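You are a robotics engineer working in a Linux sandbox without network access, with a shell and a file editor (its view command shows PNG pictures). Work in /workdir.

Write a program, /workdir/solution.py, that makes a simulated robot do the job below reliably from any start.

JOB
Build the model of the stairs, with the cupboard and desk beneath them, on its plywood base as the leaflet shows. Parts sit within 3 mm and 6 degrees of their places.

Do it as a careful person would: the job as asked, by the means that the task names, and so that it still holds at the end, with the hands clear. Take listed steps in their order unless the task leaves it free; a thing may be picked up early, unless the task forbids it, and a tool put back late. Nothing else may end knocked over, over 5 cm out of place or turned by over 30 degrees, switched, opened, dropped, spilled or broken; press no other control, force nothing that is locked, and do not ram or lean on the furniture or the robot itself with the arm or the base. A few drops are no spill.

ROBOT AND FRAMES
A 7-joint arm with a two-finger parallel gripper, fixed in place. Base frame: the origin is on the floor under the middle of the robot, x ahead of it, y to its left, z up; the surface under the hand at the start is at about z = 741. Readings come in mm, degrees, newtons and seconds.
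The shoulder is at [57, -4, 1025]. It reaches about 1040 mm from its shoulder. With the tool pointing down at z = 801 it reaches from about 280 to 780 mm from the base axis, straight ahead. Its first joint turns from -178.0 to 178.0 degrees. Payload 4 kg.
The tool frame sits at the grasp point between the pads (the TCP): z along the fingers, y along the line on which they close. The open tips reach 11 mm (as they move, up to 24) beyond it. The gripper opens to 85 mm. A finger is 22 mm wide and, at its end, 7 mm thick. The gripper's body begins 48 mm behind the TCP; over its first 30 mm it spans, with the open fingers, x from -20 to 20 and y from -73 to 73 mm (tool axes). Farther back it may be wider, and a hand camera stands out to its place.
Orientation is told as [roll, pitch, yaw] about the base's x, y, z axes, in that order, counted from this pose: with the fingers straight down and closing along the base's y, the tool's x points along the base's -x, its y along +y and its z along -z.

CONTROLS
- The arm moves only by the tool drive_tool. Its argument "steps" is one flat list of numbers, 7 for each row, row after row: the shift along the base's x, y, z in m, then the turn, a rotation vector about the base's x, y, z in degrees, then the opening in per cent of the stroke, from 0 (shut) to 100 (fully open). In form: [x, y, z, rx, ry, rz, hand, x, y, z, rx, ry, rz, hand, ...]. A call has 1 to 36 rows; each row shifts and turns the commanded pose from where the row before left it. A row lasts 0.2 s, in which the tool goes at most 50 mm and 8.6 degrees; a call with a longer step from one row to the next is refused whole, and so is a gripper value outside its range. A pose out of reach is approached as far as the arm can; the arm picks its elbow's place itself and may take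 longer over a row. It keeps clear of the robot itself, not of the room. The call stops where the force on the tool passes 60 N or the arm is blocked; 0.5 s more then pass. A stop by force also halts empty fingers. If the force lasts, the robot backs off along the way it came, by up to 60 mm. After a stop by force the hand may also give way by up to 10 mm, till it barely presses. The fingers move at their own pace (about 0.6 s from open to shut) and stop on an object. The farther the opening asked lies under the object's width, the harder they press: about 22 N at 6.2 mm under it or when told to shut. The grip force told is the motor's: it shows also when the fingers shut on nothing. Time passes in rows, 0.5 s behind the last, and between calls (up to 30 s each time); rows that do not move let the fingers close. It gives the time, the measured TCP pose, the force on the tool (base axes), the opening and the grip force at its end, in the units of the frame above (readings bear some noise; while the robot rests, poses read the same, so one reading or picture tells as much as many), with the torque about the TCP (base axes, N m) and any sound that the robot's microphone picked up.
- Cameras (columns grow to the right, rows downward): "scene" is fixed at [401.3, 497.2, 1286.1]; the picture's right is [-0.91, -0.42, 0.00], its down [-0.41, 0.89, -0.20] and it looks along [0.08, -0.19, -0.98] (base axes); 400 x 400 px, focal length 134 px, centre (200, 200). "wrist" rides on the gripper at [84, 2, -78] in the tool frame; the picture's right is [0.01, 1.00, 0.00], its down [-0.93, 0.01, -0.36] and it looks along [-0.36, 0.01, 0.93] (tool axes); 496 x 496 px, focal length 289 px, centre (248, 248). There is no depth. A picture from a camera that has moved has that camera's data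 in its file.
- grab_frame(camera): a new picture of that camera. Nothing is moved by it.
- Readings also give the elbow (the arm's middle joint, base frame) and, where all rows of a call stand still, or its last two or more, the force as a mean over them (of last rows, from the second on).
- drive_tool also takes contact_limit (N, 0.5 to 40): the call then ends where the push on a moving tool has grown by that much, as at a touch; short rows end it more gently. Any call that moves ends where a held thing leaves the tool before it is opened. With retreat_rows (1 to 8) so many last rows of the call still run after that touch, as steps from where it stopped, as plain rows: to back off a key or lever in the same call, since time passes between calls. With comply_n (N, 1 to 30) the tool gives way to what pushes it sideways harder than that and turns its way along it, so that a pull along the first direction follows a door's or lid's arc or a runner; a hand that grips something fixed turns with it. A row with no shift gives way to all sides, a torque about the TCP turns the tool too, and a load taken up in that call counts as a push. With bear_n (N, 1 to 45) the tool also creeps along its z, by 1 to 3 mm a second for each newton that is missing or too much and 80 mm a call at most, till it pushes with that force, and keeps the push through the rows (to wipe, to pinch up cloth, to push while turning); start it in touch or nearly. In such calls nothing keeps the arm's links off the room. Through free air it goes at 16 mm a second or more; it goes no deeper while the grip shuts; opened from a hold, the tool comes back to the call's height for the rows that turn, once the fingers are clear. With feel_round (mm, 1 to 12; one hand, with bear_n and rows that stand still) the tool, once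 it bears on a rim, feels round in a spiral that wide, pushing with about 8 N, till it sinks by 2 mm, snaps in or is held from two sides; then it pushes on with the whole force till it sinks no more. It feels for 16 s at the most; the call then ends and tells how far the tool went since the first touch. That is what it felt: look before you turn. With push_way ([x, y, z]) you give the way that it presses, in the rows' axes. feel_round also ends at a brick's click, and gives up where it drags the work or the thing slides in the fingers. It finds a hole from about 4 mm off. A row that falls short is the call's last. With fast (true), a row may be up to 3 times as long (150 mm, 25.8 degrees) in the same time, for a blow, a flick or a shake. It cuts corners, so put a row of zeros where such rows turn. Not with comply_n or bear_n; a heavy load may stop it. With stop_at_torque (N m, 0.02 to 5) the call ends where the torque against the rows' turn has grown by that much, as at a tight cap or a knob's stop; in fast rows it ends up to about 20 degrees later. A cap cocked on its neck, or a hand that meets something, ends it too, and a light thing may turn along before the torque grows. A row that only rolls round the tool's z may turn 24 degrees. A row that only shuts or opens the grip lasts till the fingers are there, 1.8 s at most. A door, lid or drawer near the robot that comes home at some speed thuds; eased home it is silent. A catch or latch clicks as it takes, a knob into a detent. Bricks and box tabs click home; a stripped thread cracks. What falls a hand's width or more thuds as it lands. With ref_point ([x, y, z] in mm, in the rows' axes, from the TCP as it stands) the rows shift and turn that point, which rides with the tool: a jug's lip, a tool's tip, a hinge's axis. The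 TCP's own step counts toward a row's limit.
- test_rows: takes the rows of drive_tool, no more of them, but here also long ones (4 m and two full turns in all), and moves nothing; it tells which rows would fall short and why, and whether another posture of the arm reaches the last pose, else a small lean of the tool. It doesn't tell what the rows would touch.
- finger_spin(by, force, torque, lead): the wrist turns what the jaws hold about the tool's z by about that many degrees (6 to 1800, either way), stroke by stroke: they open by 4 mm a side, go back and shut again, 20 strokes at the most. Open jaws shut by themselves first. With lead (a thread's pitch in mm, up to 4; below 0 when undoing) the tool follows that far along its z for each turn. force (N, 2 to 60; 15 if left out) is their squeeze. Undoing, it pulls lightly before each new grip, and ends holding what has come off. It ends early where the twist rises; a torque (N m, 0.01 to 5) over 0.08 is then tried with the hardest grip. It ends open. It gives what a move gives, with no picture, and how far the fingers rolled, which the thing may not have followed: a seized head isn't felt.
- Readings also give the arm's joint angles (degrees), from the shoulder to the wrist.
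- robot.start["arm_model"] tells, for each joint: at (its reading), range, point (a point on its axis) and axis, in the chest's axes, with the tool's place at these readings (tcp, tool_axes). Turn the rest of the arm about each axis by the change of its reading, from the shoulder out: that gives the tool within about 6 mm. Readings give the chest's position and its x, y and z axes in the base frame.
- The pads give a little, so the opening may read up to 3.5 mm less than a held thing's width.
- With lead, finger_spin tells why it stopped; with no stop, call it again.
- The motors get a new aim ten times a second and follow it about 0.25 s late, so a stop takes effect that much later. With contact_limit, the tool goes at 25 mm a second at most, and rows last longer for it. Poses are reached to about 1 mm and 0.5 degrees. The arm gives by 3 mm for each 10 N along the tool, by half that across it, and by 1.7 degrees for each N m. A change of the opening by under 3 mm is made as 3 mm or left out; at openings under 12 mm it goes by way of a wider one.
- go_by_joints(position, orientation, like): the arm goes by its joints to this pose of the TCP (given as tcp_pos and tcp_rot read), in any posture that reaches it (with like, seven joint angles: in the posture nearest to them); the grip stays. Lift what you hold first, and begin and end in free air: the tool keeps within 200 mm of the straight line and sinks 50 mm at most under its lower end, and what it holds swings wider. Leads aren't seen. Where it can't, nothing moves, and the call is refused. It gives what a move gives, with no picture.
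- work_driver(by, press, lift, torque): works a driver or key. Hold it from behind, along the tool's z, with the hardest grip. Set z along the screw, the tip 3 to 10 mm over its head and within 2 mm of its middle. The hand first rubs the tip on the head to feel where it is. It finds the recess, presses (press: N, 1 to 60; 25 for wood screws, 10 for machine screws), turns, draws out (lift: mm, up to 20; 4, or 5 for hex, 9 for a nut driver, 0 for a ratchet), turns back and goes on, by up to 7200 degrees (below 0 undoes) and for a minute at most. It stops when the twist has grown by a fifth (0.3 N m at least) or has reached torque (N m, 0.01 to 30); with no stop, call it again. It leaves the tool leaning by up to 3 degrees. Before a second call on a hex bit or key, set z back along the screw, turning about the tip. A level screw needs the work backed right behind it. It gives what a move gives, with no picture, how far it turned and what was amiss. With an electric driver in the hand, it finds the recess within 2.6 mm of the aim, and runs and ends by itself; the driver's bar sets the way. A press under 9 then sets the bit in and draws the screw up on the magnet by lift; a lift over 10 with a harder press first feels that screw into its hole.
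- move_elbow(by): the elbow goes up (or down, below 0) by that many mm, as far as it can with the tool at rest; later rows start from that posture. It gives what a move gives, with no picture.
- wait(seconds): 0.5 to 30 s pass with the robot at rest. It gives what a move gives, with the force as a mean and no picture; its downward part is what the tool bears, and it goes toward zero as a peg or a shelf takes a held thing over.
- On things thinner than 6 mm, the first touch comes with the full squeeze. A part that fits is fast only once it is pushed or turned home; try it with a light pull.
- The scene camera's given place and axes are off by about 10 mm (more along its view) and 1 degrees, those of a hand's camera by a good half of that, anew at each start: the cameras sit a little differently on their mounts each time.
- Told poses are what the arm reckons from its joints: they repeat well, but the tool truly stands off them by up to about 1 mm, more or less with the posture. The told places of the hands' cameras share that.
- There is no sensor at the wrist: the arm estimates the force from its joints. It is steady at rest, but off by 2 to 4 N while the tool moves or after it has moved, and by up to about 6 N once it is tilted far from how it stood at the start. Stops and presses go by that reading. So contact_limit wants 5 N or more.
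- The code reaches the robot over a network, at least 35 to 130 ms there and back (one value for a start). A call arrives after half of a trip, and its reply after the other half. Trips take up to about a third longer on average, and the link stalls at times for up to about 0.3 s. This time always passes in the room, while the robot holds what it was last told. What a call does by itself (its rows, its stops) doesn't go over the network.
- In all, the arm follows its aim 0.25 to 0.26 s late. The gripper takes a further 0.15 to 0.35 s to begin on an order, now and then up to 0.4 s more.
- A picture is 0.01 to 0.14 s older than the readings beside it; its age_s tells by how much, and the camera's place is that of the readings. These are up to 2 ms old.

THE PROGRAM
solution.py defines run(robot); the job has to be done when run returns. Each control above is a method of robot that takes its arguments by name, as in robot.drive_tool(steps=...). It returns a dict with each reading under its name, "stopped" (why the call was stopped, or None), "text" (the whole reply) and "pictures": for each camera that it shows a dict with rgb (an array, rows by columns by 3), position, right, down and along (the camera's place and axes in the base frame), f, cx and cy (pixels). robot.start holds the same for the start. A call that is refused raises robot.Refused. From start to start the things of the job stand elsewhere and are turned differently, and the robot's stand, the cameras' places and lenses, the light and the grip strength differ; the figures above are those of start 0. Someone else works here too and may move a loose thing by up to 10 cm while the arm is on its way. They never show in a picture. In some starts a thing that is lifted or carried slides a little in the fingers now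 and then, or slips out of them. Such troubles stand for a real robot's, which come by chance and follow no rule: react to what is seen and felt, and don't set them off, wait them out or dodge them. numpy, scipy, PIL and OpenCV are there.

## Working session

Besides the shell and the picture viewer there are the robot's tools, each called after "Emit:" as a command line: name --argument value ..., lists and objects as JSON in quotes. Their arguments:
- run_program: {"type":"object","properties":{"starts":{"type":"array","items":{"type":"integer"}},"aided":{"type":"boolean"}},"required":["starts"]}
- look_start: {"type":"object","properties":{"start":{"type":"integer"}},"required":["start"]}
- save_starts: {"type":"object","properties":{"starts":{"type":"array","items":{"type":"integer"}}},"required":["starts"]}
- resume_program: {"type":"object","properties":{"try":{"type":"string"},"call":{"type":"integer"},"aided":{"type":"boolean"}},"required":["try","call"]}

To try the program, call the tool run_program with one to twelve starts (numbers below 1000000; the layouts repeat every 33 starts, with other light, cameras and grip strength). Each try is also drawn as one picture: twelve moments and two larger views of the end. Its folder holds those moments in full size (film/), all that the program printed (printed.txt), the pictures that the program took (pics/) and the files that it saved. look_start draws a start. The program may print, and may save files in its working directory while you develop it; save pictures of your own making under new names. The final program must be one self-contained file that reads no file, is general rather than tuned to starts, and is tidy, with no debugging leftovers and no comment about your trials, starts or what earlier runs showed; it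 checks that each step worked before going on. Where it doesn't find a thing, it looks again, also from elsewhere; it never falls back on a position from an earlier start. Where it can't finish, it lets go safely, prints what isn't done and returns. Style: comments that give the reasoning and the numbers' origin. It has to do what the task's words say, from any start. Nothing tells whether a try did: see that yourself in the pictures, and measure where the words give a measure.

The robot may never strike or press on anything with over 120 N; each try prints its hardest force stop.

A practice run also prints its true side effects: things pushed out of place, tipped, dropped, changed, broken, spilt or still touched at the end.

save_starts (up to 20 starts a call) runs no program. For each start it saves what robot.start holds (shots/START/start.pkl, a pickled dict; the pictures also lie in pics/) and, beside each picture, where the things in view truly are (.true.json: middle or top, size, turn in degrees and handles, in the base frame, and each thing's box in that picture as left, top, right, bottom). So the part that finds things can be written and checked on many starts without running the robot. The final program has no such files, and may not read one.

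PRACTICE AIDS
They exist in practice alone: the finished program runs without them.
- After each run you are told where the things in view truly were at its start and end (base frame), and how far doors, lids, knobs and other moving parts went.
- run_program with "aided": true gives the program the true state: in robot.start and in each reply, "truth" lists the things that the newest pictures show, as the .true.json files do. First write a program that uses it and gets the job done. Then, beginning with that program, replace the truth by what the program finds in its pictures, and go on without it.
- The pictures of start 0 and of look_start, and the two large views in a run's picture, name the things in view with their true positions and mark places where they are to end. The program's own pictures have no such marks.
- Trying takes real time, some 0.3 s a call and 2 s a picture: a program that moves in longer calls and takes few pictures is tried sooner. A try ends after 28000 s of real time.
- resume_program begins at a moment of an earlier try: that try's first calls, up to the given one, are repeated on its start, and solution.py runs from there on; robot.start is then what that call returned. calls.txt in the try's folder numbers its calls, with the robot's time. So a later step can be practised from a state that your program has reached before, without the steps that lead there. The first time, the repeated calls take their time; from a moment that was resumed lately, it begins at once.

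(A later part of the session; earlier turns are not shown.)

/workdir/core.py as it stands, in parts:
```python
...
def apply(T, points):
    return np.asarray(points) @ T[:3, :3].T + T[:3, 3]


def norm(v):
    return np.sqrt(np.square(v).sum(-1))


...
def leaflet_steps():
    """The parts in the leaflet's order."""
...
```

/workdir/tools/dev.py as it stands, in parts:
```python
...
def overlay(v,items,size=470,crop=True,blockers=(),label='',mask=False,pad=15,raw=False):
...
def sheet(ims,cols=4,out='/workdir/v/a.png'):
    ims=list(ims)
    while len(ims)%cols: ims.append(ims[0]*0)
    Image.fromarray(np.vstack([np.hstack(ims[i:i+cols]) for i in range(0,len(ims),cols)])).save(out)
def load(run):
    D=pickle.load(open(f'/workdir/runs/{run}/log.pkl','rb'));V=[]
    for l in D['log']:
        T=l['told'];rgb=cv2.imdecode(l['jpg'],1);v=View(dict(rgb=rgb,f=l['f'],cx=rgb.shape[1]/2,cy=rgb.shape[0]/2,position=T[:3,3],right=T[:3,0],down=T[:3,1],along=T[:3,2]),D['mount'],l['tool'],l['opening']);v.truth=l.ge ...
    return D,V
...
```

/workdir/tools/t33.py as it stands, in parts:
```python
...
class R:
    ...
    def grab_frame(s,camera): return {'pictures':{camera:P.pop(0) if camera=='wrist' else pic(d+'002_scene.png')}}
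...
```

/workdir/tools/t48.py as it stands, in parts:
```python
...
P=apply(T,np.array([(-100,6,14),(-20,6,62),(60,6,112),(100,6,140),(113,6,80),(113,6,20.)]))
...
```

Emit:
run_program --starts '[80,81,52,100,101,102]' --aided true

```text
start 80: the program ran to its end; ended at 1650 s after 738 calls; force stops 0; side effects: none; picture: runs/034_start80/film.png
truly, at the start (base frame, mm): model cupboard middle [191.0, 812.0, 760.0], turned 100.0 degrees; model desk leg middle [210.0, 459.0, 759.0], turned -81.0 degrees; model desk well middle [86.0, 755.0, 739.0], turned 14.0 degrees; model desk lid middle [12.0, 569.0, 744.0], turned 100.0 degrees; wall string middle [211.0, 573.0, 817.0], turned -133.0 degrees; open string middle [156.0, 603.0, 811.0], turned -126.0 degrees; stair tread middle [485.0, 212.0, 745.0], turned 35.0 degrees; newel post middle [527.0, 58.0, 790.0], turned -43.0 degrees; stair tread middle [600.0, 94.0, 745.0], turned 48.0 degrees; baluster middle [469.0, 112.0, 784.0], turned -43.0 degrees; stair tread middle [526.0, 268.0, 745.0], turned 47.0 degrees; baluster middle [438.0, 141.0, 784.0], turned -43.0 degrees; stair tread middle [630.0, 163.0, 745.0], turned 40.0 degrees; baluster middle [404.0, 172.0, 784.0], turned -43.0 degrees; stair tread middle [606.0, 334.0, 745.0], turned 41.0 degrees; baluster middle [498.0, 85.0, 784.0], turned -43.0 degrees
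truly, at the end (base frame, mm): model cupboard middle [377.0, 445.0, 778.0], turned -43.0 degrees; model desk leg middle [446.0, 380.0, 769.0], turned -43.0 degrees; model desk well middle [420.0, 404.0, 797.0], turned -43.0 degrees; model desk lid middle [419.0, 402.0, 799.0], turned -43.0 degrees; wall string middle [409.0, 470.0, 824.0], turned -43.0 degrees; open string middle [354.0, 411.0, 821.0], turned -43.0 degrees; stair tread middle [307.0, 510.0, 773.0], turned -43.0 degrees; newel post middle [426.0, 344.0, 942.0], turned 3.0 degrees; stair tread middle [395.0, 428.0, 851.0], turned -43.0 degrees; baluster middle [309.0, 453.0, 832.0], turned -13.0 degrees; stair tread middle [366.0, 455.0, 825.0], turned -43.0 degrees; baluster middle [338.0, 426.0, 858.0], turned -13.0 degrees; stair tread middle [424.0, 401.0, 877.0], turned -43.0 degrees; baluster middle [367.0, 399.0, 884.0], turned -28.0 degrees; stair tread middle [336.0, 483.0, 799.0], turned -43.0 degrees; baluster middle [397.0, 371.0, 910.0], turned 17.0 degrees
Trouble: the handrail does not sit in its place.
Trouble: the handrail does not sit in its place.
All parts are seen in their places.

start 81: the program ran to its end; ended at 2616 s after 905 calls; force stops 0; side effects: none; picture: runs/034_start81/film.png
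truly, at the start (base frame, mm): model cupboard middle [142.0, 652.0, 761.0], turned -148.0 degrees; model desk leg middle [191.0, 429.0, 760.0], turned -38.0 degrees; model desk well middle [292.0, 784.0, 740.0], turned 115.0 degrees; model desk lid middle [157.0, 838.0, 736.0], turned 5.0 degrees; wall string middle [250.0, 560.0, 818.0], turned -129.0 degrees; open string middle [207.0, 595.0, 815.0], turned -129.0 degrees; stair tread middle [543.0, 233.0, 746.0], turned 52.0 degrees; newel post middle [567.0, 91.0, 791.0], turned -39.0 degrees; stair tread middle [654.0, 113.0, 746.0], turned 67.0 degrees; baluster middle [536.0, 117.0, 785.0], turned -39.0 degrees; stair tread middle [606.0, 297.0, 746.0], turned 50.0 degrees; baluster middle [468.0, 173.0, 785.0], turned -39.0 degrees; stair tread middle [701.0, 171.0, 746.0], turned 53.0 degrees; baluster middle [504.0, 143.0, 785.0], turned -39.0 degrees; stair tread middle [601.0, 443.0, 736.0], turned 44.0 degrees; baluster middle [629.0, 40.0, 785.0], turned -39.0 degrees
truly, at the end (base frame, mm): model desk lid middle [468.0, 403.0, 800.0], turned -39.0 degrees; wall string middle [453.0, 469.0, 825.0], turned -39.0 degrees; open string middle [403.0, 407.0, 822.0], turned -39.0 degrees; stair tread middle [380.0, 478.0, 800.0], turned -39.0 degrees; newel post middle [471.0, 346.0, 944.0], turned 15.0 degrees; stair tread middle [350.0, 503.0, 774.0], turned -39.0 degrees; baluster middle [448.0, 370.0, 911.0], turned 18.0 degrees; stair tread middle [442.0, 427.0, 852.0], turned -39.0 degrees; baluster middle [355.0, 447.0, 833.0], turned -4.0 degrees; stair tread middle [412.0, 452.0, 826.0], turned -39.0 degrees; baluster middle [386.0, 421.0, 859.0], turned -6.0 degrees; stair tread middle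 [503.0, 376.0, 904.0], turned -40.0 degrees; baluster middle [417.0, 396.0, 885.0], turned 20.0 degrees; stair tread middle [473.0, 401.0, 878.0], turned -39.0 degrees; newel post middle [324.0, 472.0, 813.0], turned 82.0 degrees; handrail middle [394.0, 374.0, 900.0], turned -19.0 degrees
Trouble: the handrail does not sit in its place.
Trouble: there is no free way for the arm.
Trouble: the newel post cannot be found.
Trouble: the newel post cannot be found.
Trouble: the newel post cannot be found.
Trouble: the newel post cannot be found.
Stopped: the wall string could not be fitted.
Not done; still to be fitted: wall string, open string, tread, tread, tread, tread, tread, baluster, baluster, baluster, newel post, newel post, handrail.

start 52: the program ran to its end; ended at 2580 s after 1016 calls; force stops 0; side effects: none; picture: runs/034_start52/film.png
truly, at the start (base frame, mm): model cupboard middle [219.0, 758.0, 768.0], turned 49.0 degrees; model desk leg middle [251.0, 445.0, 767.0], turned -47.0 degrees; model desk well middle [299.0, 718.0, 747.0], turned 60.0 degrees; model desk lid middle [96.0, 647.0, 743.0], turned 68.0 degrees; wall string middle [284.0, 622.0, 822.0], turned 34.0 degrees; open string middle [361.0, 595.0, 819.0], turned 54.0 degrees; stair tread middle [557.0, 235.0, 750.0], turned 54.0 degrees; newel post middle [604.0, 87.0, 798.0], turned -46.0 degrees; stair tread middle [686.0, 137.0, 753.0], turned 30.0 degrees; baluster middle [576.0, 116.0, 792.0], turned -46.0 degrees; stair tread middle [660.0, 265.0, 753.0], turned 51.0 degrees; baluster middle [515.0, 179.0, 792.0], turned -46.0 degrees; stair tread middle [762.0, 166.0, 753.0], turned 49.0 degrees; baluster middle [632.0, 58.0, 792.0], turned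 -46.0 degrees; stair tread middle [703.0, 329.0, 753.0], turned 43.0 degrees; baluster middle [659.0, 30.0, 792.0], turned -46.0 degrees
truly, at the end (base frame, mm): stair tread middle [517.0, 435.0, 859.0], turned 134.0 degrees; newel post middle [544.0, 350.0, 950.0], turned -12.0 degrees; stair tread middle [432.0, 522.0, 781.0], turned -49.0 degrees; stair tread middle [462.0, 492.0, 807.0], turned -46.0 degrees; stair tread middle [489.0, 463.0, 833.0], turned -45.0 degrees; stair tread middle [545.0, 406.0, 885.0], turned -46.0 degrees; stair tread middle [573.0, 378.0, 911.0], turned 134.0 degrees; newel post middle [423.0, 482.0, 827.0], turned 55.0 degrees; handrail middle [637.0, 52.0, 767.0], turned -136.0 degrees
Trouble: the fingers did not close on the tread.
Trouble: the handrail does not sit in its place.
Trouble: the handrail cannot be found.
Trouble: the handrail does not sit in its place.
Trouble: the newel post cannot be found.
Trouble: the baluster lies a little otherwise than it seemed to.
Trouble: the newel post cannot be found.
Trouble: the newel post cannot be found.
Trouble: the newel post cannot be found.
Trouble: the newel post cannot be found.
Stopped: the newel post could not be fitted.
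Not done; still to be fitted: newel post, handrail.

start 100: the program ran to its end; ended at 2706 s after 959 calls; force stops 0; side effects: none; picture: runs/034_start100/film.png
truly, at the start (base frame, mm): model cupboard middle [798.0, 181.0, 760.0], turned -21.0 degrees; model desk leg middle [441.0, 30.0, 759.0], turned -127.0 degrees; model desk well middle [459.0, 264.0, 739.0], turned -28.0 degrees; model desk lid middle [658.0, 191.0, 735.0], turned -4.0 degrees; wall string middle [533.0, 141.0, 817.0], turned -4.0 degrees; open string middle [529.0, 86.0, 814.0], turned -4.0 degrees; stair tread middle [409.0, -347.0, 745.0], turned -21.0 degrees; newel post middle [339.0, -316.0, 790.0], turned -94.0 degrees; stair tread middle [405.0, -484.0, 745.0], turned -12.0 degrees; stair tread middle [493.0, -351.0, 745.0], turned 0.0 degrees; stair tread middle [492.0, -474.0, 745.0], turned 14.0 degrees; stair tread middle [563.0, -372.0, 745.0], turned 0.0 degrees; stair tread middle [574.0, -489.0, 745.0], turned 6.0 degrees; newel post middle [336.0, -362.0, 790.0], turned -94.0 degrees; handrail middle [367.0, -117.0, 750.0], turned -127.0 degrees; stair model leaflet middle [799.0, -196.0, 864.0], turned -109.0 degrees
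truly, at the end (base frame, mm): wall string middle [573.0, -132.0, 824.0], turned -94.0 degrees; open string middle [493.0, -127.0, 821.0], turned -94.0 degrees; stair tread middle [535.0, -108.0, 825.0], turned -94.0 degrees; newel post middle [501.0, -25.0, 812.0], turned 7.0 degrees; stair tread middle [541.0, -27.0, 773.0], turned -94.0 degrees; stair tread middle [529.0, -188.0, 877.0], turned -94.0 degrees; baluster middle [544.0, 179.0, 737.0], turned 85.0 degrees; stair tread middle [532.0, -148.0, 851.0], turned -94.0 degrees; baluster middle [495.0, -105.0, 858.0], turned -37.0 degrees; stair tread middle [538.0, -68.0, 799.0], turned -94.0 degrees; baluster middle [498.0, -65.0, 832.0], turned -38.0 degrees; stair tread middle [630.0, -228.0, 745.0], turned 59.0 degrees; newel post middle [647.0, -175.0, 739.0], turned -55.0 degrees; handrail middle [651.0, -13.0, 740.0], turned -27.0 degrees; stair model leaflet middle [799.0, -196.0, 864.0], turned -109.0 degrees
Trouble: the handrail does not sit in its place.
Trouble: the baluster is not where it was.
Trouble: the tread lies where the hand cannot take it.
Trouble: the tread lies where the hand cannot take it.
Trouble: the tread lies where the hand cannot take it.
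Stopped: the tread could not be fitted.
Not done; still to be fitted: tread, baluster, baluster, newel post, handrail.

start 101: the program ran to its end; ended at 2148 s after 763 calls; force stops 0; side effects: none; picture: runs/034_start101/film.png
truly, at the start (base frame, mm): model cupboard middle [169.0, 835.0, 773.0], turned -179.0 degrees; model desk leg middle [50.0, 506.0, 772.0], turned -44.0 degrees; model desk well middle [-55.0, 774.0, 752.0], turned 22.0 degrees; model desk lid middle [-78.0, 602.0, 758.0], turned -38.0 degrees; wall string middle [115.0, 655.0, 830.0], turned -126.0 degrees; open string middle [72.0, 665.0, 824.0], turned -122.0 degrees; stair tread middle [423.0, 330.0, 758.0], turned 35.0 degrees; newel post middle [494.0, 184.0, 804.0], turned -36.0 degrees; stair tread middle [557.0, 242.0, 758.0], turned 68.0 degrees; baluster middle [429.0, 231.0, 798.0], turned -36.0 degrees; stair tread middle [501.0, 402.0, 758.0], turned 42.0 degrees; baluster middle [461.0, 207.0, 798.0], turned -36.0 degrees; stair tread middle [590.0, 326.0, 758.0], turned 47.0 degrees; baluster middle [358.0, 282.0, 798.0], turned -36.0 degrees; stair tread middle [527.0, 473.0, 758.0], turned 60.0 degrees; baluster middle [526.0, 160.0, 798.0], turned -36.0 degrees
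truly, at the end (base frame, mm): model desk lid middle [343.0, 512.0, 812.0], turned -36.0 degrees; wall string middle [320.0, 571.0, 837.0], turned -36.0 degrees; open string middle [272.0, 506.0, 834.0], turned -36.0 degrees; stair tread middle [217.0, 603.0, 787.0], turned -37.0 degrees; newel post middle [147.0, 522.0, 752.0], turned -111.0 degrees; stair tread middle [309.0, 525.0, 865.0], turned -36.0 degrees; baluster middle [315.0, 466.0, 924.0], turned 23.0 degrees; stair tread middle [248.0, 577.0, 813.0], turned -36.0 degrees; baluster middle [254.0, 518.0, 873.0], turned 23.0 degrees; stair tread middle [278.0, 551.0, 839.0], turned -36.0 degrees; baluster middle [285.0, 492.0, 899.0], turned 9.0 degrees; stair tread middle [340.0, 499.0, 891.0], turned -36.0 degrees; baluster middle [223.0, 544.0, 847.0], turned 23.0 degrees; stair tread middle [371.0, 474.0, 917.0], turned -36.0 degrees; newel post middle [395.0, 255.0, 804.0], turned -36.0 degrees; handrail middle [203.0, 410.0, 763.0], turned -69.0 degrees
Trouble: the newel post does not sit in its place.
Trouble: the wall string cannot be found.
Trouble: the wall string lies a little otherwise than it seemed to.
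Trouble: the wall string lies a little otherwise than it seemed to.
Trouble: the wall string lies a little otherwise than it seemed to.
Trouble: the wall string cannot be found.
Trouble: the wall string cannot be found.
Trouble: the wall string cannot be found.
Stopped: the wall string could not be fitted.
Not done; still to be fitted: wall string, newel post, newel post, handrail.

start 102: the program ran to its end; ended at 1800 s after 757 calls; force stops 0; side effects: none; picture: runs/034_start102/film.png
truly, at the start (base frame, mm): model cupboard middle [437.0, 553.0, 770.0], turned -31.0 degrees; model desk leg middle [178.0, 468.0, 769.0], turned -25.0 degrees; model desk well middle [122.0, 734.0, 749.0], turned 67.0 degrees; model desk lid middle [362.0, 793.0, 745.0], turned -112.0 degrees; wall string middle [210.0, 623.0, 827.0], turned 40.0 degrees; open string middle [269.0, 584.0, 823.0], turned 34.0 degrees; stair tread middle [487.0, 211.0, 755.0], turned 51.0 degrees; newel post middle [473.0, 62.0, 801.0], turned -50.0 degrees; stair tread middle [562.0, 82.0, 755.0], turned 45.0 degrees; baluster middle [447.0, 93.0, 795.0], turned -50.0 degrees; stair tread middle [552.0, 249.0, 755.0], turned 35.0 degrees; baluster middle [420.0, 125.0, 795.0], turned -50.0 degrees; stair tread middle [631.0, 134.0, 755.0], turned 38.0 degrees; baluster middle [391.0, 160.0, 795.0], turned -50.0 degrees; stair tread middle [605.0, 295.0, 755.0], turned 33.0 degrees; baluster middle [525.0, 1.0, 795.0], turned -50.0 degrees
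truly, at the end (base frame, mm): model cupboard middle [396.0, 434.0, 788.0], turned -50.0 degrees; model desk leg middle [457.0, 362.0, 779.0], turned -50.0 degrees; model desk lid middle [432.0, 386.0, 809.0], turned -50.0 degrees; wall string middle [430.0, 455.0, 834.0], turned -50.0 degrees; open string middle [369.0, 404.0, 831.0], turned -50.0 degrees; stair tread middle [463.0, 354.0, 913.0], turned -50.0 degrees; newel post middle [432.0, 329.0, 953.0], turned -20.0 degrees; stair tread middle [385.0, 446.0, 835.0], turned -50.0 degrees; baluster middle [406.0, 359.0, 921.0], turned 10.0 degrees; stair tread middle [334.0, 508.0, 783.0], turned -50.0 degrees; baluster middle [355.0, 420.0, 869.0], turned -35.0 degrees; stair tread middle [411.0, 415.0, 861.0], turned -50.0 degrees; baluster middle [329.0, 451.0, 843.0], turned -35.0 degrees; stair tread middle [359.0, 477.0, 809.0], turned -50.0 degrees; baluster middle [380.0, 389.0, 895.0], turned 9.0 degrees; stair tread middle [437.0, 385.0, 887.0], turned -50.0 degrees
Trouble: the handrail does not sit in its place.
Trouble: the handrail does not sit in its place.
All parts are seen in their places.
```

```bash
cd /workdir; rm -rf runs/*/pics; for s in 80 81 52 100 101 102; do echo "=== $s"; awk '/== checkpoint 16 /,0' runs/034_start$s/notes.txt | grep -E "WHOLE|CYCLE|TROUBLE|SECOND|^pick (handrail|newel)| held .*tilt [0-9]$|^ (down|felt|push)" | awk '/ held/{h=$0;next} /^ down/{sub(/.*\|/,"",h); print "   h" h; h=""} {print}' | grep -v "^   h$" | grep -v " J \[" | cut -c1-75 | head -36; done
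```

```text
=== 80
pick newel post 1.14 0.00 0.53 0.61 30 30 (0.0 0.0 99.9 | 180.0 0.0 0.0)
   h -0.0 0.7 0.0) 13.70 TRUE [-1.1 -0.2  1.7] foot 1.2 tilt 0
 down (0.7 -0.3 -1.5 | -0.0 -0.2 -0.0) [-0.8 -0.2  1.3] True
pick newel post 0.97 0.00 0.49 0.48 30 30 (0.0 0.0 99.9 | 180.0 0.0 180.0)
   h 0.1 0.1 -0.0) 13.90 TRUE [-0.8 -0.9  1.4] foot 0.9 tilt 0
 down (-0.5 0.8 -0.2 | 0.1 0.1 0.1) [0.6 0.6 1.2] True
pick handrail 9.11 1.65 0.94 6.52 26 26 (-35.6 -19.9 -23.1 | 80.5 31.8 162.
pick handrail 4.74 0.90 2.92 0.92 28 28 (26.9 0.0 30.4 | 180.0 -8.0 180.0)
   h -0.0 0.3 0.0) 12.00 TRUE [-0.7 -1.   2.2] foot 0.3 tilt 1
 down (0.1 0.8 -0.5 | 0.2 0.2 -0.0) [-0.6  0.3  0.8] True
SECOND 139 0.64 (-0.7 -0.2 -0.6 | -0.4 -0.1 -0.3)
WHOLE JOB DONE
CYCLE None
pick handrail 7.06 0.00 0.79 6.27 28 28 (30.2 0.0 33.5 | 180.0 0.0 0.0)
   h 0.1 0.4 -0.1) 12.00 TRUE [-0.3 -0.9  1.1] foot 1.0 tilt 0
pick handrail 4.74 0.90 2.92 0.92 28 28 (26.9 0.0 30.4 | 180.0 -8.0 180.0)
   h -0.0 -0.0 0.0) 12.00 TRUE [-1.3 -0.5  1.4] foot 0.4 tilt 1
 down (-0.3 0.7 -0.6 | 0.2 0.2 0.2) [0.6 0.7 0.3] True
SECOND 156 0.63 (-0.4 -0.2 -0.3 | -0.1 -0.1 -0.1)
CYCLE [0.  1.8 0. ]
pick handrail 2.73 0.90 0.92 0.92 28 28 (26.9 0.0 30.4 | 180.0 -8.0 180.0)
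   h -0.1 -0.0 0.1) 12.00 TRUE [-0.4 -0.8  1.2] foot 1.8 tilt 2
 down (-0.5 0.6 1.9 | 0.0 -0.3 -0.2) [-0.1  0.4  1.9] True
SECOND 170 0.66 (-3.4 -0.2 4.7 | -0.1 -2.9 0.1)
TROUBLE the handrail does not sit in its place
pick handrail 2.81 0.75 1.00 1.06 28 28 (36.6 0.0 35.5 | 180.0 -15.0 180.0)
   h -0.1 0.1 0.0) 12.00 TRUE [ 0.1 -1.4  1.3] foot 1.2 tilt 0
 down (-0.0 0.7 0.0 | 0.1 -0.0 -0.1) [-1.2 -0.3 -0.1] True
SECOND 189 0.64 (-0.1 -0.4 -0.1 | -0.2 -0.1 -0.2)
CYCLE [-0.  -0.  -1.1]
pick handrail 2.73 0.90 0.92 0.92 28 28 (26.9 0.0 30.4 | 180.0 -8.0 180.0)
   h -0.0 0.0 0.0) 12.00 TRUE [-0.2 -1.   1.7] foot 1.9 tilt 0
 down (-0.2 0.8 5.3 | 0.2 0.1 0.1) [-0.6  0.   0.9] True
SECOND 202 0.66 (-3.4 1.7 5.0 | -1.2 -2.9 0.7)
TROUBLE the handrail does not sit in its place
pick handrail 2.81 0.75 1.00 1.06 28 28 (36.6 0.0 35.5 | 180.0 -15.0 180.0)
=== 81
pick newel post 1.16 0.00 0.52 0.64 30 30 (0.0 0.0 99.9 | 180.0 0.0 0.0)
   h 0.2 -0.0 -0.0) 14.00 TRUE [ 243.3 -381.7  -41.7] foot -41.2 tilt 0
 down (0.1 0.3 -0.4 | -0.1 -0.0 0.1) [ 1.   0.2 -1.7] True
pick newel post 0.99 0.00 0.49 0.51 30 30 (0.0 0.0 99.9 | 180.0 0.0 180.0)
   h -0.2 0.1 -0.0) 14.00 TRUE [-0.5  0.9  0.3] foot 0.8 tilt 0
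 down (-0.1 0.0 -1.1 | -0.1 0.2 -0.1) [ 2.1  0.8 -0.4] True
pick handrail 9.48 0.90 1.27 7.31 26 26 (30.2 -17.9 19.6 | -90.0 -33.0 0.0)
pick handrail 3.82 0.75 1.99 1.08 28 28 (36.6 0.0 35.5 | 180.0 -15.0 180.0)
 down (-0.5 0.7 -3.9 | 0.2 0.3 -0.1) [1.5 0.2 3.1] False
SECOND 153 0.59 (-0.6 0.0 -0.3 | 0.1 -0.1 -0.1)
WHOLE JOB DONE
CYCLE None
pick handrail 7.46 0.00 0.76 6.70 28 28 (30.2 0.0 33.5 | 180.0 0.0 0.0)
pick handrail 4.65 0.75 2.83 1.08 28 28 (36.6 0.0 35.5 | 180.0 -15.0 180.0)
 down (-0.3 0.9 -3.4 | 0.3 0.4 -0.1) [ 2.6 -0.3  0. ] True
SECOND 170 0.60 (-0.1 -0.2 -0.4 | -0.4 -0.1 -0.3)
CYCLE [-0.  -1.8 -0. ]
pick handrail 2.90 0.75 1.08 1.08 28 28 (36.6 0.0 35.5 | 180.0 -15.0 180.0)
 down (0.2 0.3 13.3 | 0.0 -0.1 0.2) [ 1.5 -2.3  0. ] True
SECOND 183 0.68 (2.7 -0.0 10.0 | 0.7 0.0 0.9)
TROUBLE the handrail does not sit in its place
pick newel post 14.97 3.00 2.24 9.73 28.60 28.60 (-20.9 0.0 55.0 | -0.0 90.
TROUBLE there is no free way for the arm
TROUBLE the newel post cannot be found
TROUBLE the newel post cannot be found
TROUBLE the newel post cannot be found
TROUBLE the newel post cannot be found
=== 52
pick newel post 1.11 0.00 0.48 0.63 30 30 (0.0 0.0 99.9 | 180.0 0.0 0.0)
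   h 0.4 0.1 -0.0) 14.00 TRUE [0.9 0.5 0.7] foot 1.2 tilt 0
 down (-0.0 -0.0 -0.3 | -0.0 -0.1 -0.2) [-1.4  1.7  1.2] True
pick newel post 0.99 0.00 0.49 0.50 30 30 (0.0 0.0 99.9 | 180.0 0.0 180.0)
   h 0.1 0.2 0.0) 14.00 TRUE [0.3 0.4 0.6] foot 1.1 tilt 0
 down (0.1 0.3 -0.1 | -0.0 0.1 0.1) [-1.6 -0.5  1.1] True
pick handrail 8.06 0.90 0.88 6.28 26 26 (30.2 -17.9 19.6 | -90.0 -33.0 0.0)
pick handrail 3.36 0.00 2.59 0.78 28 28 (30.2 0.0 33.5 | 180.0 0.0 180.0)
   h -0.1 0.3 0.0) 12.00 TRUE [0.6 0.3 1.2] foot 1.3 tilt 0
 down (-0.1 0.7 -0.8 | 0.1 0.0 -0.1) [-0.8  1.5  1.7] True
SECOND 159 0.60 (-0.5 0.6 -0.4 | 0.5 -0.0 0.4)
WHOLE JOB DONE
CYCLE None
pick handrail 5.64 0.00 0.78 4.87 28 28 (30.2 0.0 33.5 | 180.0 0.0 180.0)
   h -0.2 -0.0 0.0) 12.00 TRUE [0.2 0.5 2.1] foot 0.9 tilt 0
pick handrail 2.83 0.00 2.06 0.78 28 28 (30.2 0.0 33.5 | 180.0 0.0 180.0)
   h -0.1 1.0 -0.1) 12.00 TRUE [0.4 0.5 3.6] foot 2.6 tilt 0
 down (-0.2 0.2 -4.1 | 0.0 -0.0 -0.1) [-3.   0.6  3.3] False
SECOND 176 0.61 (0.1 0.2 -0.2 | -0.1 -0.0 -0.1)
CYCLE [0.  1.8 0. ]
pick handrail 1.55 0.00 0.78 0.78 28 28 (30.2 0.0 33.5 | 180.0 0.0 180.0)
   h -0.0 0.2 -0.1) 12.00 TRUE [ 0.5 -0.2  1.4] foot 1.8 tilt 2
 down (-0.0 0.4 1.6 | 0.0 -0.0 0.0) [-1.2  0.8  1.3] True
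SECOND 190 0.61 (-3.2 0.4 4.6 | -0.3 -2.8 -0.1)
TROUBLE the handrail does not sit in its place
TROUBLE the handrail cannot be found
pick handrail 18.42 5.88 7.35 5.20 18 28 (-0.7 0.0 29.7 | 180.0 30.0 180.0)
   h -0.1 -0.1 -0.0) 12.00 TRUE [-0.3  0.8  1. ] foot 1.0 tilt 2
 down (0.8 0.1 -5.0 | 0.1 -0.4 0.0) [-0.6  1.6  2.8] False
SECOND 238 0.60 (-6.2 -0.9 -6.2 | 0.3 -3.6 0.3)
TROUBLE the handrail does not sit in its place
TROUBLE the newel post cannot be found
pick handrail 5.69 0.00 0.83 4.87 28 28 (30.2 0.0 33.5 | 180.0 0.0 180.0)
   h -0.1 -0.0 0.0) 12.00 TRUE [ 0.6 -0.   1.2] foot 0.9 tilt 4
TROUBLE the baluster lies a little otherwise than it seemed to
   h 0.3 0.1 0.0) 9.20 TRUE [0.6 0.3 1.3] foot 0.8 tilt 0
=== 100
pick newel post 1.14 0.00 0.47 0.67 30 30 (0.0 0.0 99.9 | 180.0 0.0 0.0)
   h 0.3 0.1 -0.0) 14.10 TRUE [0.4 0.4 0.9] foot 0.4 tilt 0
 down (-0.1 -0.3 -1.4 | -0.1 0.1 0.2) [ 0.5 -0.1  0.4] True
pick newel post 1.03 0.00 0.48 0.55 30 30 (0.0 0.0 99.9 | 180.0 0.0 180.0)
   h 0.2 0.4 -0.0) 14.10 TRUE [  16.   200.7 -149.7] foot -149.2 tilt 0
 down (-0.5 0.5 -0.4 | 0.0 0.1 0.3) [ 0.2  0.4 -1.2] True
pick handrail 9.00 2.40 1.12 5.48 26 26 (-40.6 -20.1 -26.4 | 72.0 28.2 145.
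pick handrail 3.34 0.40 1.96 0.99 28 28 (33.6 0.0 34.8 | 180.0 -8.0 180.0)
   h 0.1 -0.0 -0.1) 12.20 TRUE [-0.1  0.5  0.2] foot 0.5 tilt 0
 down (0.3 0.4 -0.8 | 0.1 0.1 -0.0) [-0.4 -0.4  1.2] True
SECOND 139 0.73 (0.9 -0.1 -0.1 | -0.2 -0.1 -0.1)
WHOLE JOB DONE
CYCLE None
pick handrail 5.70 0.00 0.72 4.98 28 28 (30.2 0.0 33.5 | 180.0 0.0 0.0)
   h -0.0 -0.0 -0.0) 12.20 TRUE [0.4 0.  0.2] foot 0.3 tilt 0
pick handrail 3.10 0.40 1.72 0.99 28 28 (33.6 0.0 34.8 | 180.0 -8.0 180.0)
   h 0.1 0.3 -0.1) 12.20 TRUE [0.5 0.8 0. ] foot -1.0 tilt 0
 down (-0.0 0.5 0.4 | 0.0 0.3 -0.0) [ 0.1 -0.1 -1. ] True
SECOND 156 0.73 (-0.0 0.0 -0.3 | -0.3 -0.1 -0.1)
CYCLE [-0.  -1.8 -0. ]
pick handrail 2.37 0.40 0.99 0.99 28 28 (33.6 0.0 34.8 | 180.0 -8.0 180.0)
   h 0.1 -0.6 -0.1) 12.20 TRUE [-0.1  1.   0.3] foot -0.6 tilt 0
 down (0.6 1.5 10.4 | 0.2 -0.2 -0.3) [ 1.4 -0.4 -0.5] True
SECOND 169 0.74 (2.4 0.8 5.0 | -0.1 -2.8 0.1)
TROUBLE the handrail does not sit in its place
TROUBLE the baluster is not where it was
   h 0.1 -0.3 -0.3) 9.10 TRUE [-0.9  0.2 -0.3] foot 0.3 tilt 0
TROUBLE the tread lies where the hand cannot take it
TROUBLE the tread lies where the hand cannot take it
TROUBLE the tread lies where the hand cannot take it
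=== 101
pick newel post 1.07 0.00 0.48 0.60 30 30 (0.0 0.0 99.9 | 180.0 0.0 0.0)
   h 0.4 -0.1 0.0) 13.90 TRUE [-0.2  0.   0.5] foot 1.0 tilt 0
 down (0.6 -0.3 -0.3 | -0.3 0.0 0.1) [ 0.3 -0.1  2.2] True
SECOND 127 0.49 (-0.3 -2.3 0.9 | 2.7 -1.8 -0.2)
TROUBLE the newel post does not sit in its place
TROUBLE the wall string cannot be found
pick newel post 10.90 2.25 1.44 7.21 30 30 (-17.6 0.0 100.4 | 180.0 45.0 18
   h -0.1 -0.6 0.1) 13.90 TRUE [-1.2  0.1  0. ] foot -0.5 tilt 3
TROUBLE the wall string lies a little otherwise than it seemed to
TROUBLE the wall string lies a little otherwise than it seemed to
TROUBLE the wall string lies a little otherwise than it seemed to
TROUBLE the wall string cannot be found
TROUBLE the wall string cannot be found
TROUBLE the wall string cannot be found
=== 102
pick newel post 1.15 0.00 0.56 0.59 30 30 (0.0 0.0 99.9 | 180.0 0.0 180.0)
   h -0.2 0.3 -0.0) 13.90 TRUE [ 170.9 -420.1  -40.8] foot -41.3 tilt 0
 down (0.4 0.3 -0.6 | 0.2 -0.1 0.3) [ 1.9 -1.1  2.2] True
SECOND 123 0.51 (0.3 0.7 -0.3 | -0.1 -0.2 -0.0)
pick newel post 0.95 0.00 0.48 0.48 30 30 (0.0 0.0 99.9 | 180.0 0.0 180.0)
   h -0.2 -0.3 -0.0) 13.90 TRUE [-0.2 -0.4  0.9] foot 0.4 tilt 0
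 down (0.2 0.5 0.3 | -0.1 -0.2 0.0) [ 1.3 -0.8  2.4] True
SECOND 132 0.49 (0.5 0.4 0.1 | -0.1 0.0 0.0)
pick handrail 9.00 1.65 1.03 6.32 26 26 (-35.6 -19.9 -23.1 | 80.5 31.8 162.
pick handrail 4.54 0.75 2.75 1.04 28 28 (36.6 0.0 35.5 | 180.0 -15.0 180.0)
 down (-0.2 0.7 -0.6 | 0.1 0.1 0.1) [ 0.5 -0.6  1.9] True
SECOND 145 0.58 (-0.2 0.4 -0.2 | 0.2 0.1 0.4)
WHOLE JOB DONE
CYCLE None
pick handrail 6.89 0.00 0.80 6.09 28 28 (30.2 0.0 33.5 | 180.0 0.0 0.0)
pick handrail 4.54 0.75 2.75 1.04 28 28 (36.6 0.0 35.5 | 180.0 -15.0 180.0)
 down (0.1 0.6 -0.4 | 0.0 -0.0 -0.1) [2.  0.3 3. ] True
SECOND 162 0.57 (-0.4 0.4 -0.2 | 0.4 0.1 0.0)
CYCLE [0.  1.8 0. ]
pick handrail 2.70 0.90 0.90 0.90 28 28 (26.9 0.0 30.4 | 180.0 -8.0 180.0)
 down (0.0 0.3 -1.7 | 0.3 -0.4 0.1) [2.8 0.1 0.7] True
SECOND 176 0.59 (-3.3 -0.1 4.8 | 0.5 -2.7 0.6)
TROUBLE the handrail does not sit in its place
pick handrail 2.78 0.75 0.99 1.04 28 28 (36.6 0.0 35.5 | 180.0 -15.0 180.0)
 down (-0.0 0.9 -3.3 | 0.1 0.3 0.2) [ 1.6 -0.4  2.1] True
SECOND 195 0.58 (0.0 0.5 -0.2 | -0.6 0.0 -0.3)
CYCLE [-0.   -0.   -2.39]
pick handrail 2.70 0.90 0.90 0.90 28 28 (26.9 0.0 30.4 | 180.0 -8.0 180.0)
 down (-0.1 0.8 -1.2 | 0.1 -0.1 -0.0) [ 0.5 -1.2  2.1] True
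SECOND 208 0.58 (-0.3 5.5 -0.5 | 0.2 -0.0 2.9)
TROUBLE the handrail does not sit in its place
pick handrail 2.84 0.75 1.05 1.04 28 28 (36.6 0.0 35.5 | 180.0 -15.0 180.0)
 down (-0.1 0.8 -1.0 | -0.1 0.1 0.1) [ 0.4 -1.4  2.4] True
SECOND 227 0.58 (-0.2 0.3 -0.3 | -0.6 0.1 -0.1)
```

```bash
cd /workdir; awk '/== checkpoint 16 /,0' runs/034_start101/notes.txt | grep -v -E "^ (way|at|stage)|REVIEW (cup|desk|tread|balu)" | cut -c1-135 | head -48
```

```text
== checkpoint 16 call 413 t 827.20 real 1106
pick newel post 1.07 0.00 0.48 0.60 30 30 (0.0 0.0 99.9 | 180.0 0.0 0.0)
  [415] move_elbow  [22, 36, 19, 88, -26, 66, -49]
 remeasure 121 0.60 (366.7 -179.1 -14.3 | -0.0 -0.1 59.9)
 remeasure 122 0.50 (367.9 -179.8 -13.2 | 0.1 0.1 60.8)
 shut 13.90 (0.1 0.3 0.3 | -0.1 -0.1 0.3) [-1.9  0.3  0.6] 24.10 9.86
 held 123 0.59 85 (-0.4 -0.3 -0.1 | 0.2 -0.1 0.0) 13.90 TRUE [ 0.3 -0.1  0.9] foot 0.4 tilt 0
 held 124 0.55 86 (-0.3 -0.4 -0.2 | 0.4 -0.2 0.0) 13.90 TRUE [0.1 0.8 0.5] foot 1.0 tilt 1
 sight 124 0.68 519 (0.5 -0.2 0.4 | 0.0 -0.0 -0.0)
 swung 0.66 142 [0.15 0.39]
 hover (0.2 -0.9 20.0 | -0.3 -0.0 0.1) [-1.   0.6 -0.9]
 held 125 0.49 86 (-0.3 -0.4 -0.1 | 0.4 -0.1 0.0) 13.90 TRUE [-0.2  0.   0.5] foot 1.0 tilt 0
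 sight 125 0.69 481 (0.5 -0.4 0.2 | 0.0 0.0 -0.0)
 swung 0.68 138 [0.24 0.39]
 hover (0.7 0.3 20.3 | -0.3 0.0 0.1) [-1.7  0.1  0.4]
 down (0.6 -0.3 -0.3 | -0.3 0.0 0.1) [ 0.3 -0.1  2.2] True
 sight 126 0.43 550 (0.3 0.0 0.6 | 0.0 0.0 -0.1)
INSPECT newel post 0.11 (-0.3 -1.7 0.1 | -0.5 -0.0 -0.0) TRUE [-4.1 -2.7  0.9] foot 0.5 tilt 3
SECOND 127 0.49 (-0.3 -2.3 0.9 | 2.7 -1.8 -0.2)
TROUBLE the newel post does not sit in its place
== checkpoint 16t1 call 443 t 890.30 real 1187
 hunt [130, 131, 132] 0.49 (-102.2 -42.7 28.4 | 2.5 -1.7 -0.9)
 hunt [133, 134, 135] 0.52 (-101.9 -42.2 28.4 | 2.6 -1.8 0.4)
 doubt 0.44 (0.2 -0.2 0.5 | -0.3 -0.2 -0.4)
REVIEW wall string 0.20 261 (-0.1 -0.2 0.3 | 0.9 0.3 -0.7) 136
 doubt 0.32 (0.5 -0.1 1.6 | 7.1 -0.0 -0.0)
 hunt [140, 141, 142] 0.23 (-5.2 48.9 16.1 | 2.6 0.2 -3.1)
 hunt [140, 141, 142, 143, 144, 145, 146, 147, 148, 149, 150, 151, 152, 153, 154, 155, 156, 157, 158] 0.49 (-549.2 -16.4 7.0 | -91.1 -0
 hunt [159, 160, 161] 0.32 (-556.1 -31.8 9.9 | 89.4 -0.8 -90.1)
 hunt [140, 141, 142, 143, 144, 145, 146, 147, 148, 149, 150, 151, 152, 153, 154, 155, 156, 157, 158, 159, 160, 161] 0.26 (-556.1 -14.7
TROUBLE the wall string cannot be found
== checkpoint 16t2 call 513 t 1118.30 real 2484
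  [518] move_elbow  [71, 45, -16, 55, 12, 75, -7]
 hunt [162, 163, 164] 0.51 (-101.9 -42.6 28.4 | 2.5 -1.8 -0.7)
 hunt [165, 166, 167] 0.51 (-102.0 -42.5 28.2 | 2.6 -1.8 -0.1)
 hunt [168, 169, 170, 171, 172, 173, 174, 175, 176, 177, 178, 179, 180, 181, 182, 183] 0.47 (0.7 41.4 11.3 | 6.8 -0.1 -0.7)
  [563] move_elbow  [50, 36, -19, 60, 0, 71, 39]
 hunt [184, 185, 186] 0.46 (-7.7 58.6 15.7 | 9.1 1.6 0.1)
 hunt [168, 169, 170, 171, 172, 173, 174, 175, 176, 177, 178, 179, 180, 181, 182, 183, 184, 185, 186] 0.47 (0.7 41.4 11.3 | 6.8 -0.1 -0
 hunt [187, 188, 189] 0.46 (-1.9 58.1 15.8 | 7.9 0.4 0.5)
stopover 10.90 (-58.3 -96.2 -11.1 | 165.0 90.0 0.0)
pick newel post 10.90 2.25 1.44 7.21 30 30 (-17.6 0.0 100.4 | 180.0 45.0 180.0)
 remeasure 190 0.60 (-101.7 -43.1 10.5 | -0.4 -3.2 59.9)
 remeasure 191 0.68 (-101.7 -42.4 10.7 | -0.3 -3.4 59.9)
 shut 13.90 (-0.2 0.3 0.4 | 0.2 0.0 0.1) [-2.7 -1.5  1.8] 23.50 9.86
 held 192 0.71 100 (-0.2 -0.2 0.7 | -0.1 -0.6 0.1) 13.90 TRUE [-1.2  0.1  0. ] foot -0.5 tilt 3
 held 193 0.61 100 (-0.1 0.1 0.3 | -0.1 -0.4 0.0) 13.90 TRUE [-0.3  1.1 -0.2] foot -3.3 tilt 91
 down (0.7 -0.4 -1.0 | -0.2 0.0 -0.1) [-0.4 -1.1  2.7] True J [ 108.   68.    8.   60.   29.   82. -136.] [ -55.9  373.  1180.9]
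```

```bash
cd /workdir/tools; python3 - <<'E'
from dev import *
D,V=load('034_start101');base=D['base'];P=leaflet_steps()
for k in (120,124,125,126,127,137):
    out=[]
    for i in (4,5,6,7,11,12,15,16):
        p=P[i];c=apply(base@p.place,p.shape.centre)
        for t in V[k].truth:
            if p.kind.name in t['name'] and norm(t['centre']-c)<22: out.append(f"{i}:{((t['centre']-c)@base[:3,:3]).round(0)}t{t['tilt']}")
    print(k,*out)
sheet([overlay(V[k],[(P[i].shape,base@P[i].place) for i in (4,16,11)],500,crop=False) for k in (125,126,136,137,138,139)],3)
E
sed -n '425,438p' ../runs/034_start101/calls.txt | cut -c1-220
```

```text
120 4:[0. 0. 0.]t0 5:[0. 0. 0.]t0 6:[1. 0. 0.]t0 7:[1. 1. 0.]t0 12:[1. 0. 1.]t0 15:[0. 0. 1.]t0
124 4:[0. 0. 0.]t0 5:[0. 0. 0.]t0 6:[1. 0. 0.]t0 7:[1. 1. 0.]t0 11:[1. 0. 0.]t0 12:[1. 0. 1.]t0 15:[0. 0. 1.]t0
125 4:[0. 0. 0.]t0 5:[0. 0. 0.]t0 6:[1. 0. 0.]t0 7:[1. 1. 0.]t0 11:[1. 0. 0.]t0 12:[1. 0. 1.]t0 15:[0. 0. 1.]t0 16:[ 1. -1. 21.]t0
126 4:[  0. -10.   0.]t7 5:[  0. -10.   0.]t7 6:[ 0. -3.  2.]t0 7:[ 0. -7.  1.]t0 11:[  1. -19.   1.]t0 12:[ 0. -8.  2.]t2 15:[ -0. -18.   1.]t2 16:[-1. -5.  2.]t3
127 4:[  0. -10.   0.]t7 5:[  0. -10.   0.]t7 6:[ 0. -3.  2.]t0 7:[ 0. -7.  1.]t0 12:[ 0. -8.  2.]t2 15:[ -0. -18.   1.]t2 16:[-1. -5.  2.]t3
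137 4:[  0. -10.   0.]t7 5:[  0. -10.   0.]t7 6:[ 0. -3.  2.]t0 7:[ 0. -7.  1.]t0 12:[ 0. -8.  2.]t2 15:[ -0. -18.   1.]t2 16:[-1. -5.  2.]t3
425 854.5 s grab_frame
426 861.7 s drive_tool
427 861.8 s grab_frame
428 864.0 s drive_tool
429 864.1 s grab_frame
430 866.4 s drive_tool
431 870.9 s drive_tool
432 871.6 s drive_tool
433 873.0 s drive_tool
434 874.6 s drive_tool
435 874.6 s grab_frame
436 875.9 s drive_tool
437 880.6 s drive_tool
438 882.6 s drive_tool
```

View /workdir/v/a.png

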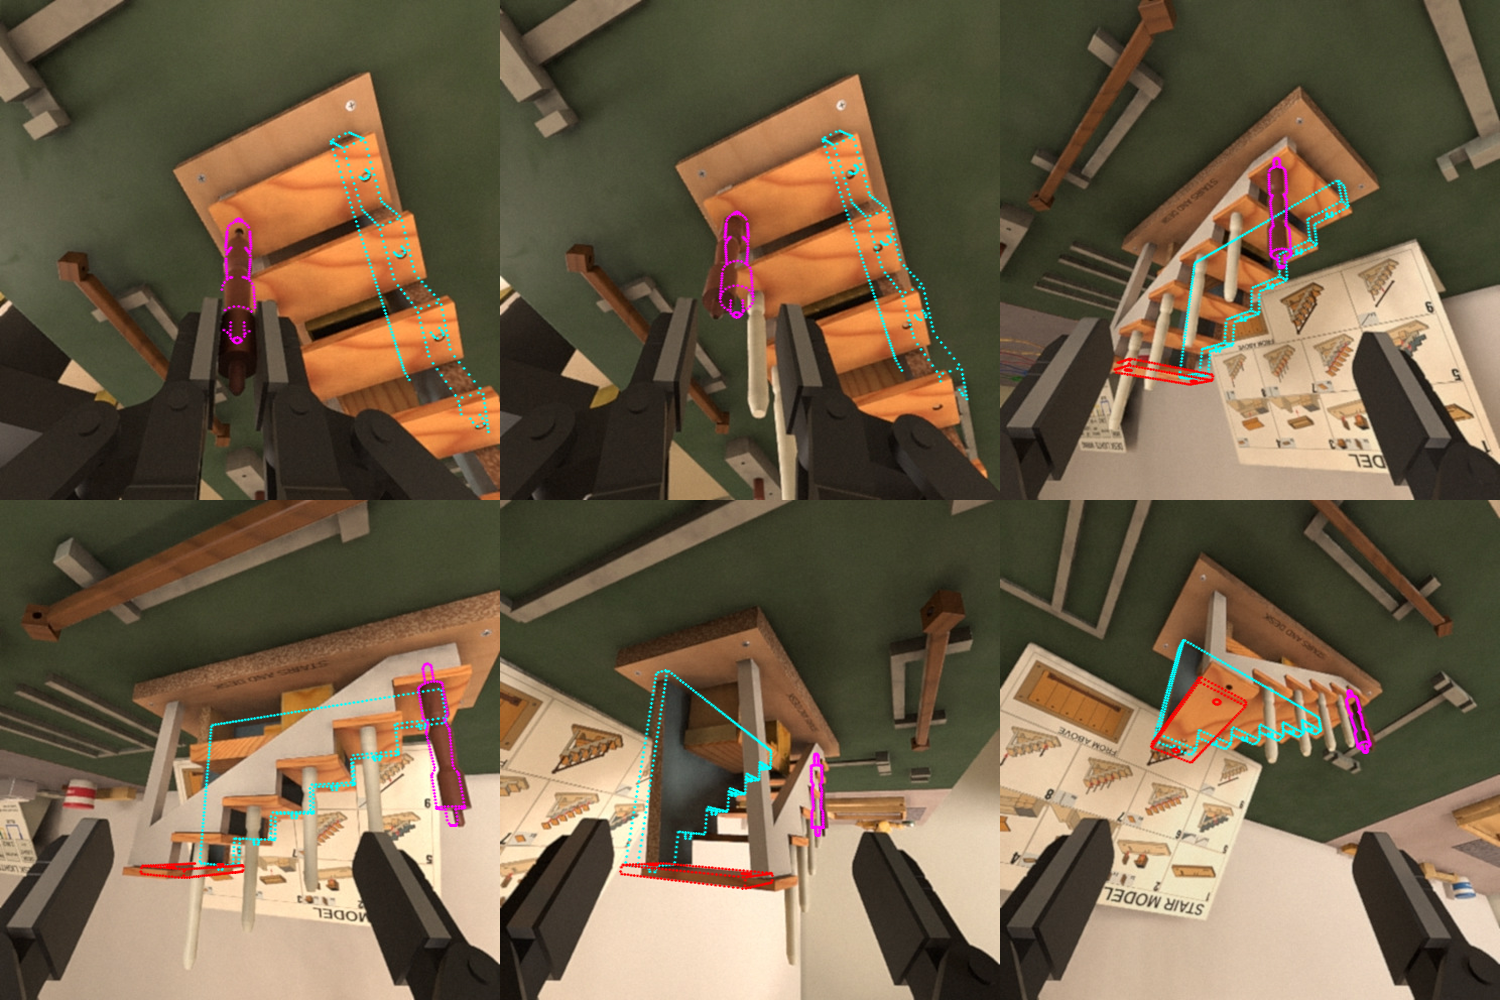

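```bash
cd /workdir; cat tools/res.py; grep -l STRAIGHTEN runs/*/notes.txt; cat > solution.py <<'E'
def run(robot):
    def show(tag):
        o=robot.grab_frame(camera='wrist')
        print(tag,[(t['name'][:6],t['centre'],t['tilt']) for t in o['truth'] if 'string' in t['name'] or 'newel' in t['name']])
    print(robot.start['tcp_pos'],robot.start['force'],robot.start['opening'],robot.start['stopped'])
    show('now');robot.wait(seconds=1);show('later')
E
```

```text
# res.py RUN CHECKPOINT : append the saved state to solution.py, print the call number
import sys,pickle,base64
c=pickle.load(open(f'/workdir/runs/{sys.argv[1]}/log.pkl','rb'))['check'][sys.argv[2]]
open('/workdir/solution.py','a').write(f"\nRESUME={base64.b64encode(pickle.dumps(c))!r}\n");print('call',c['call'])
runs/026_start43/notes.txt
runs/027_start35/notes.txt
runs/029_start66/notes.txt
runs/029_start72/notes.txt
runs/034_start100/notes.txt
```

Emit:
resume_program --try "034_start101" --call 431 --aided true

```text
start 101: the program ran to its end; ended at 866 s after 3 calls; force stops 0; side effects: none; picture: runs/035_start101/film.png
truly, at the start (base frame, mm): model cupboard middle [169.0, 835.0, 773.0], turned -179.0 degrees; model desk leg middle [50.0, 506.0, 772.0], turned -44.0 degrees; model desk well middle [-55.0, 774.0, 752.0], turned 22.0 degrees; model desk lid middle [-78.0, 602.0, 758.0], turned -38.0 degrees; wall string middle [115.0, 655.0, 830.0], turned -126.0 degrees; open string middle [72.0, 665.0, 824.0], turned -122.0 degrees; stair tread middle [423.0, 330.0, 758.0], turned 35.0 degrees; newel post middle [494.0, 184.0, 804.0], turned -36.0 degrees; stair tread middle [557.0, 242.0, 758.0], turned 68.0 degrees; baluster middle [429.0, 231.0, 798.0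], turned -36.0 degrees; stair tread middle [501.0, 402.0, 758.0], turned 42.0 degrees; baluster middle [461.0, 207.0, 798.0], turned -36.0 degrees; stair tread middle [590.0, 326.0, 758.0], turned 47.0 degrees; baluster middle [358.0, 282.0, 798.0], turned -36.0 degrees; stair tread middle [527.0, 473.0, 758.0], turned 60.0 degrees; baluster middle [526.0, 160.0, 798.0], turned -36.0 degrees
truly, at the end (base frame, mm): model cupboard middle [296.0, 548.0, 791.0], turned -36.0 degrees; model desk lid middle [341.0, 510.0, 806.0], turned -36.0 degrees; wall string middle [335.0, 551.0, 843.0], turned -36.0 degrees; open string middle [281.0, 510.0, 843.0], turned -36.0 degrees; stair tread middle [423.0, 330.0, 758.0], turned 35.0 degrees; newel post middle [494.0, 184.0, 804.0], turned -36.0 degrees; stair tread middle [557.0, 242.0, 758.0], turned 68.0 degrees; baluster middle [429.0, 231.0, 798.0], turned -36.0 degrees; stair tread middle [501.0, 402.0, 758.0], turned 42.0 degrees; baluster middle [256.0, 516.0, 889.0], turned 26.0 degrees; stair tread middle [295.0, 552.0, 849.0], turned -49.0 degrees; baluster middle [358.0, 282.0, 798.0], turned -36.0 degrees; stair tread middle [527.0, 473.0, 758.0], turned 60.0 degrees; baluster middle [229.0, 544.0, 853.0], turned 24.0 degrees; stair tread middle [648.0, 375.0, 758.0], turned 36.0 degrees; newel post middle [395.0, 255.0, 804.0], turned -36.0 degrees
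[199.6, 575.0, 885.5] [-0.2, 1.0, 0.8] 9.6 None
now [('wall s', [335.0, 551.0, 843.0], 16), ('open s', [281.0, 510.0, 843.0], 1), ('newel ', [494.0, 184.0, 804.0], 0)]
later [('wall s', [335.0, 551.0, 843.0], 16), ('open s', [281.0, 510.0, 843.0], 1), ('newel ', [494.0, 184.0, 804.0], 0)]
```

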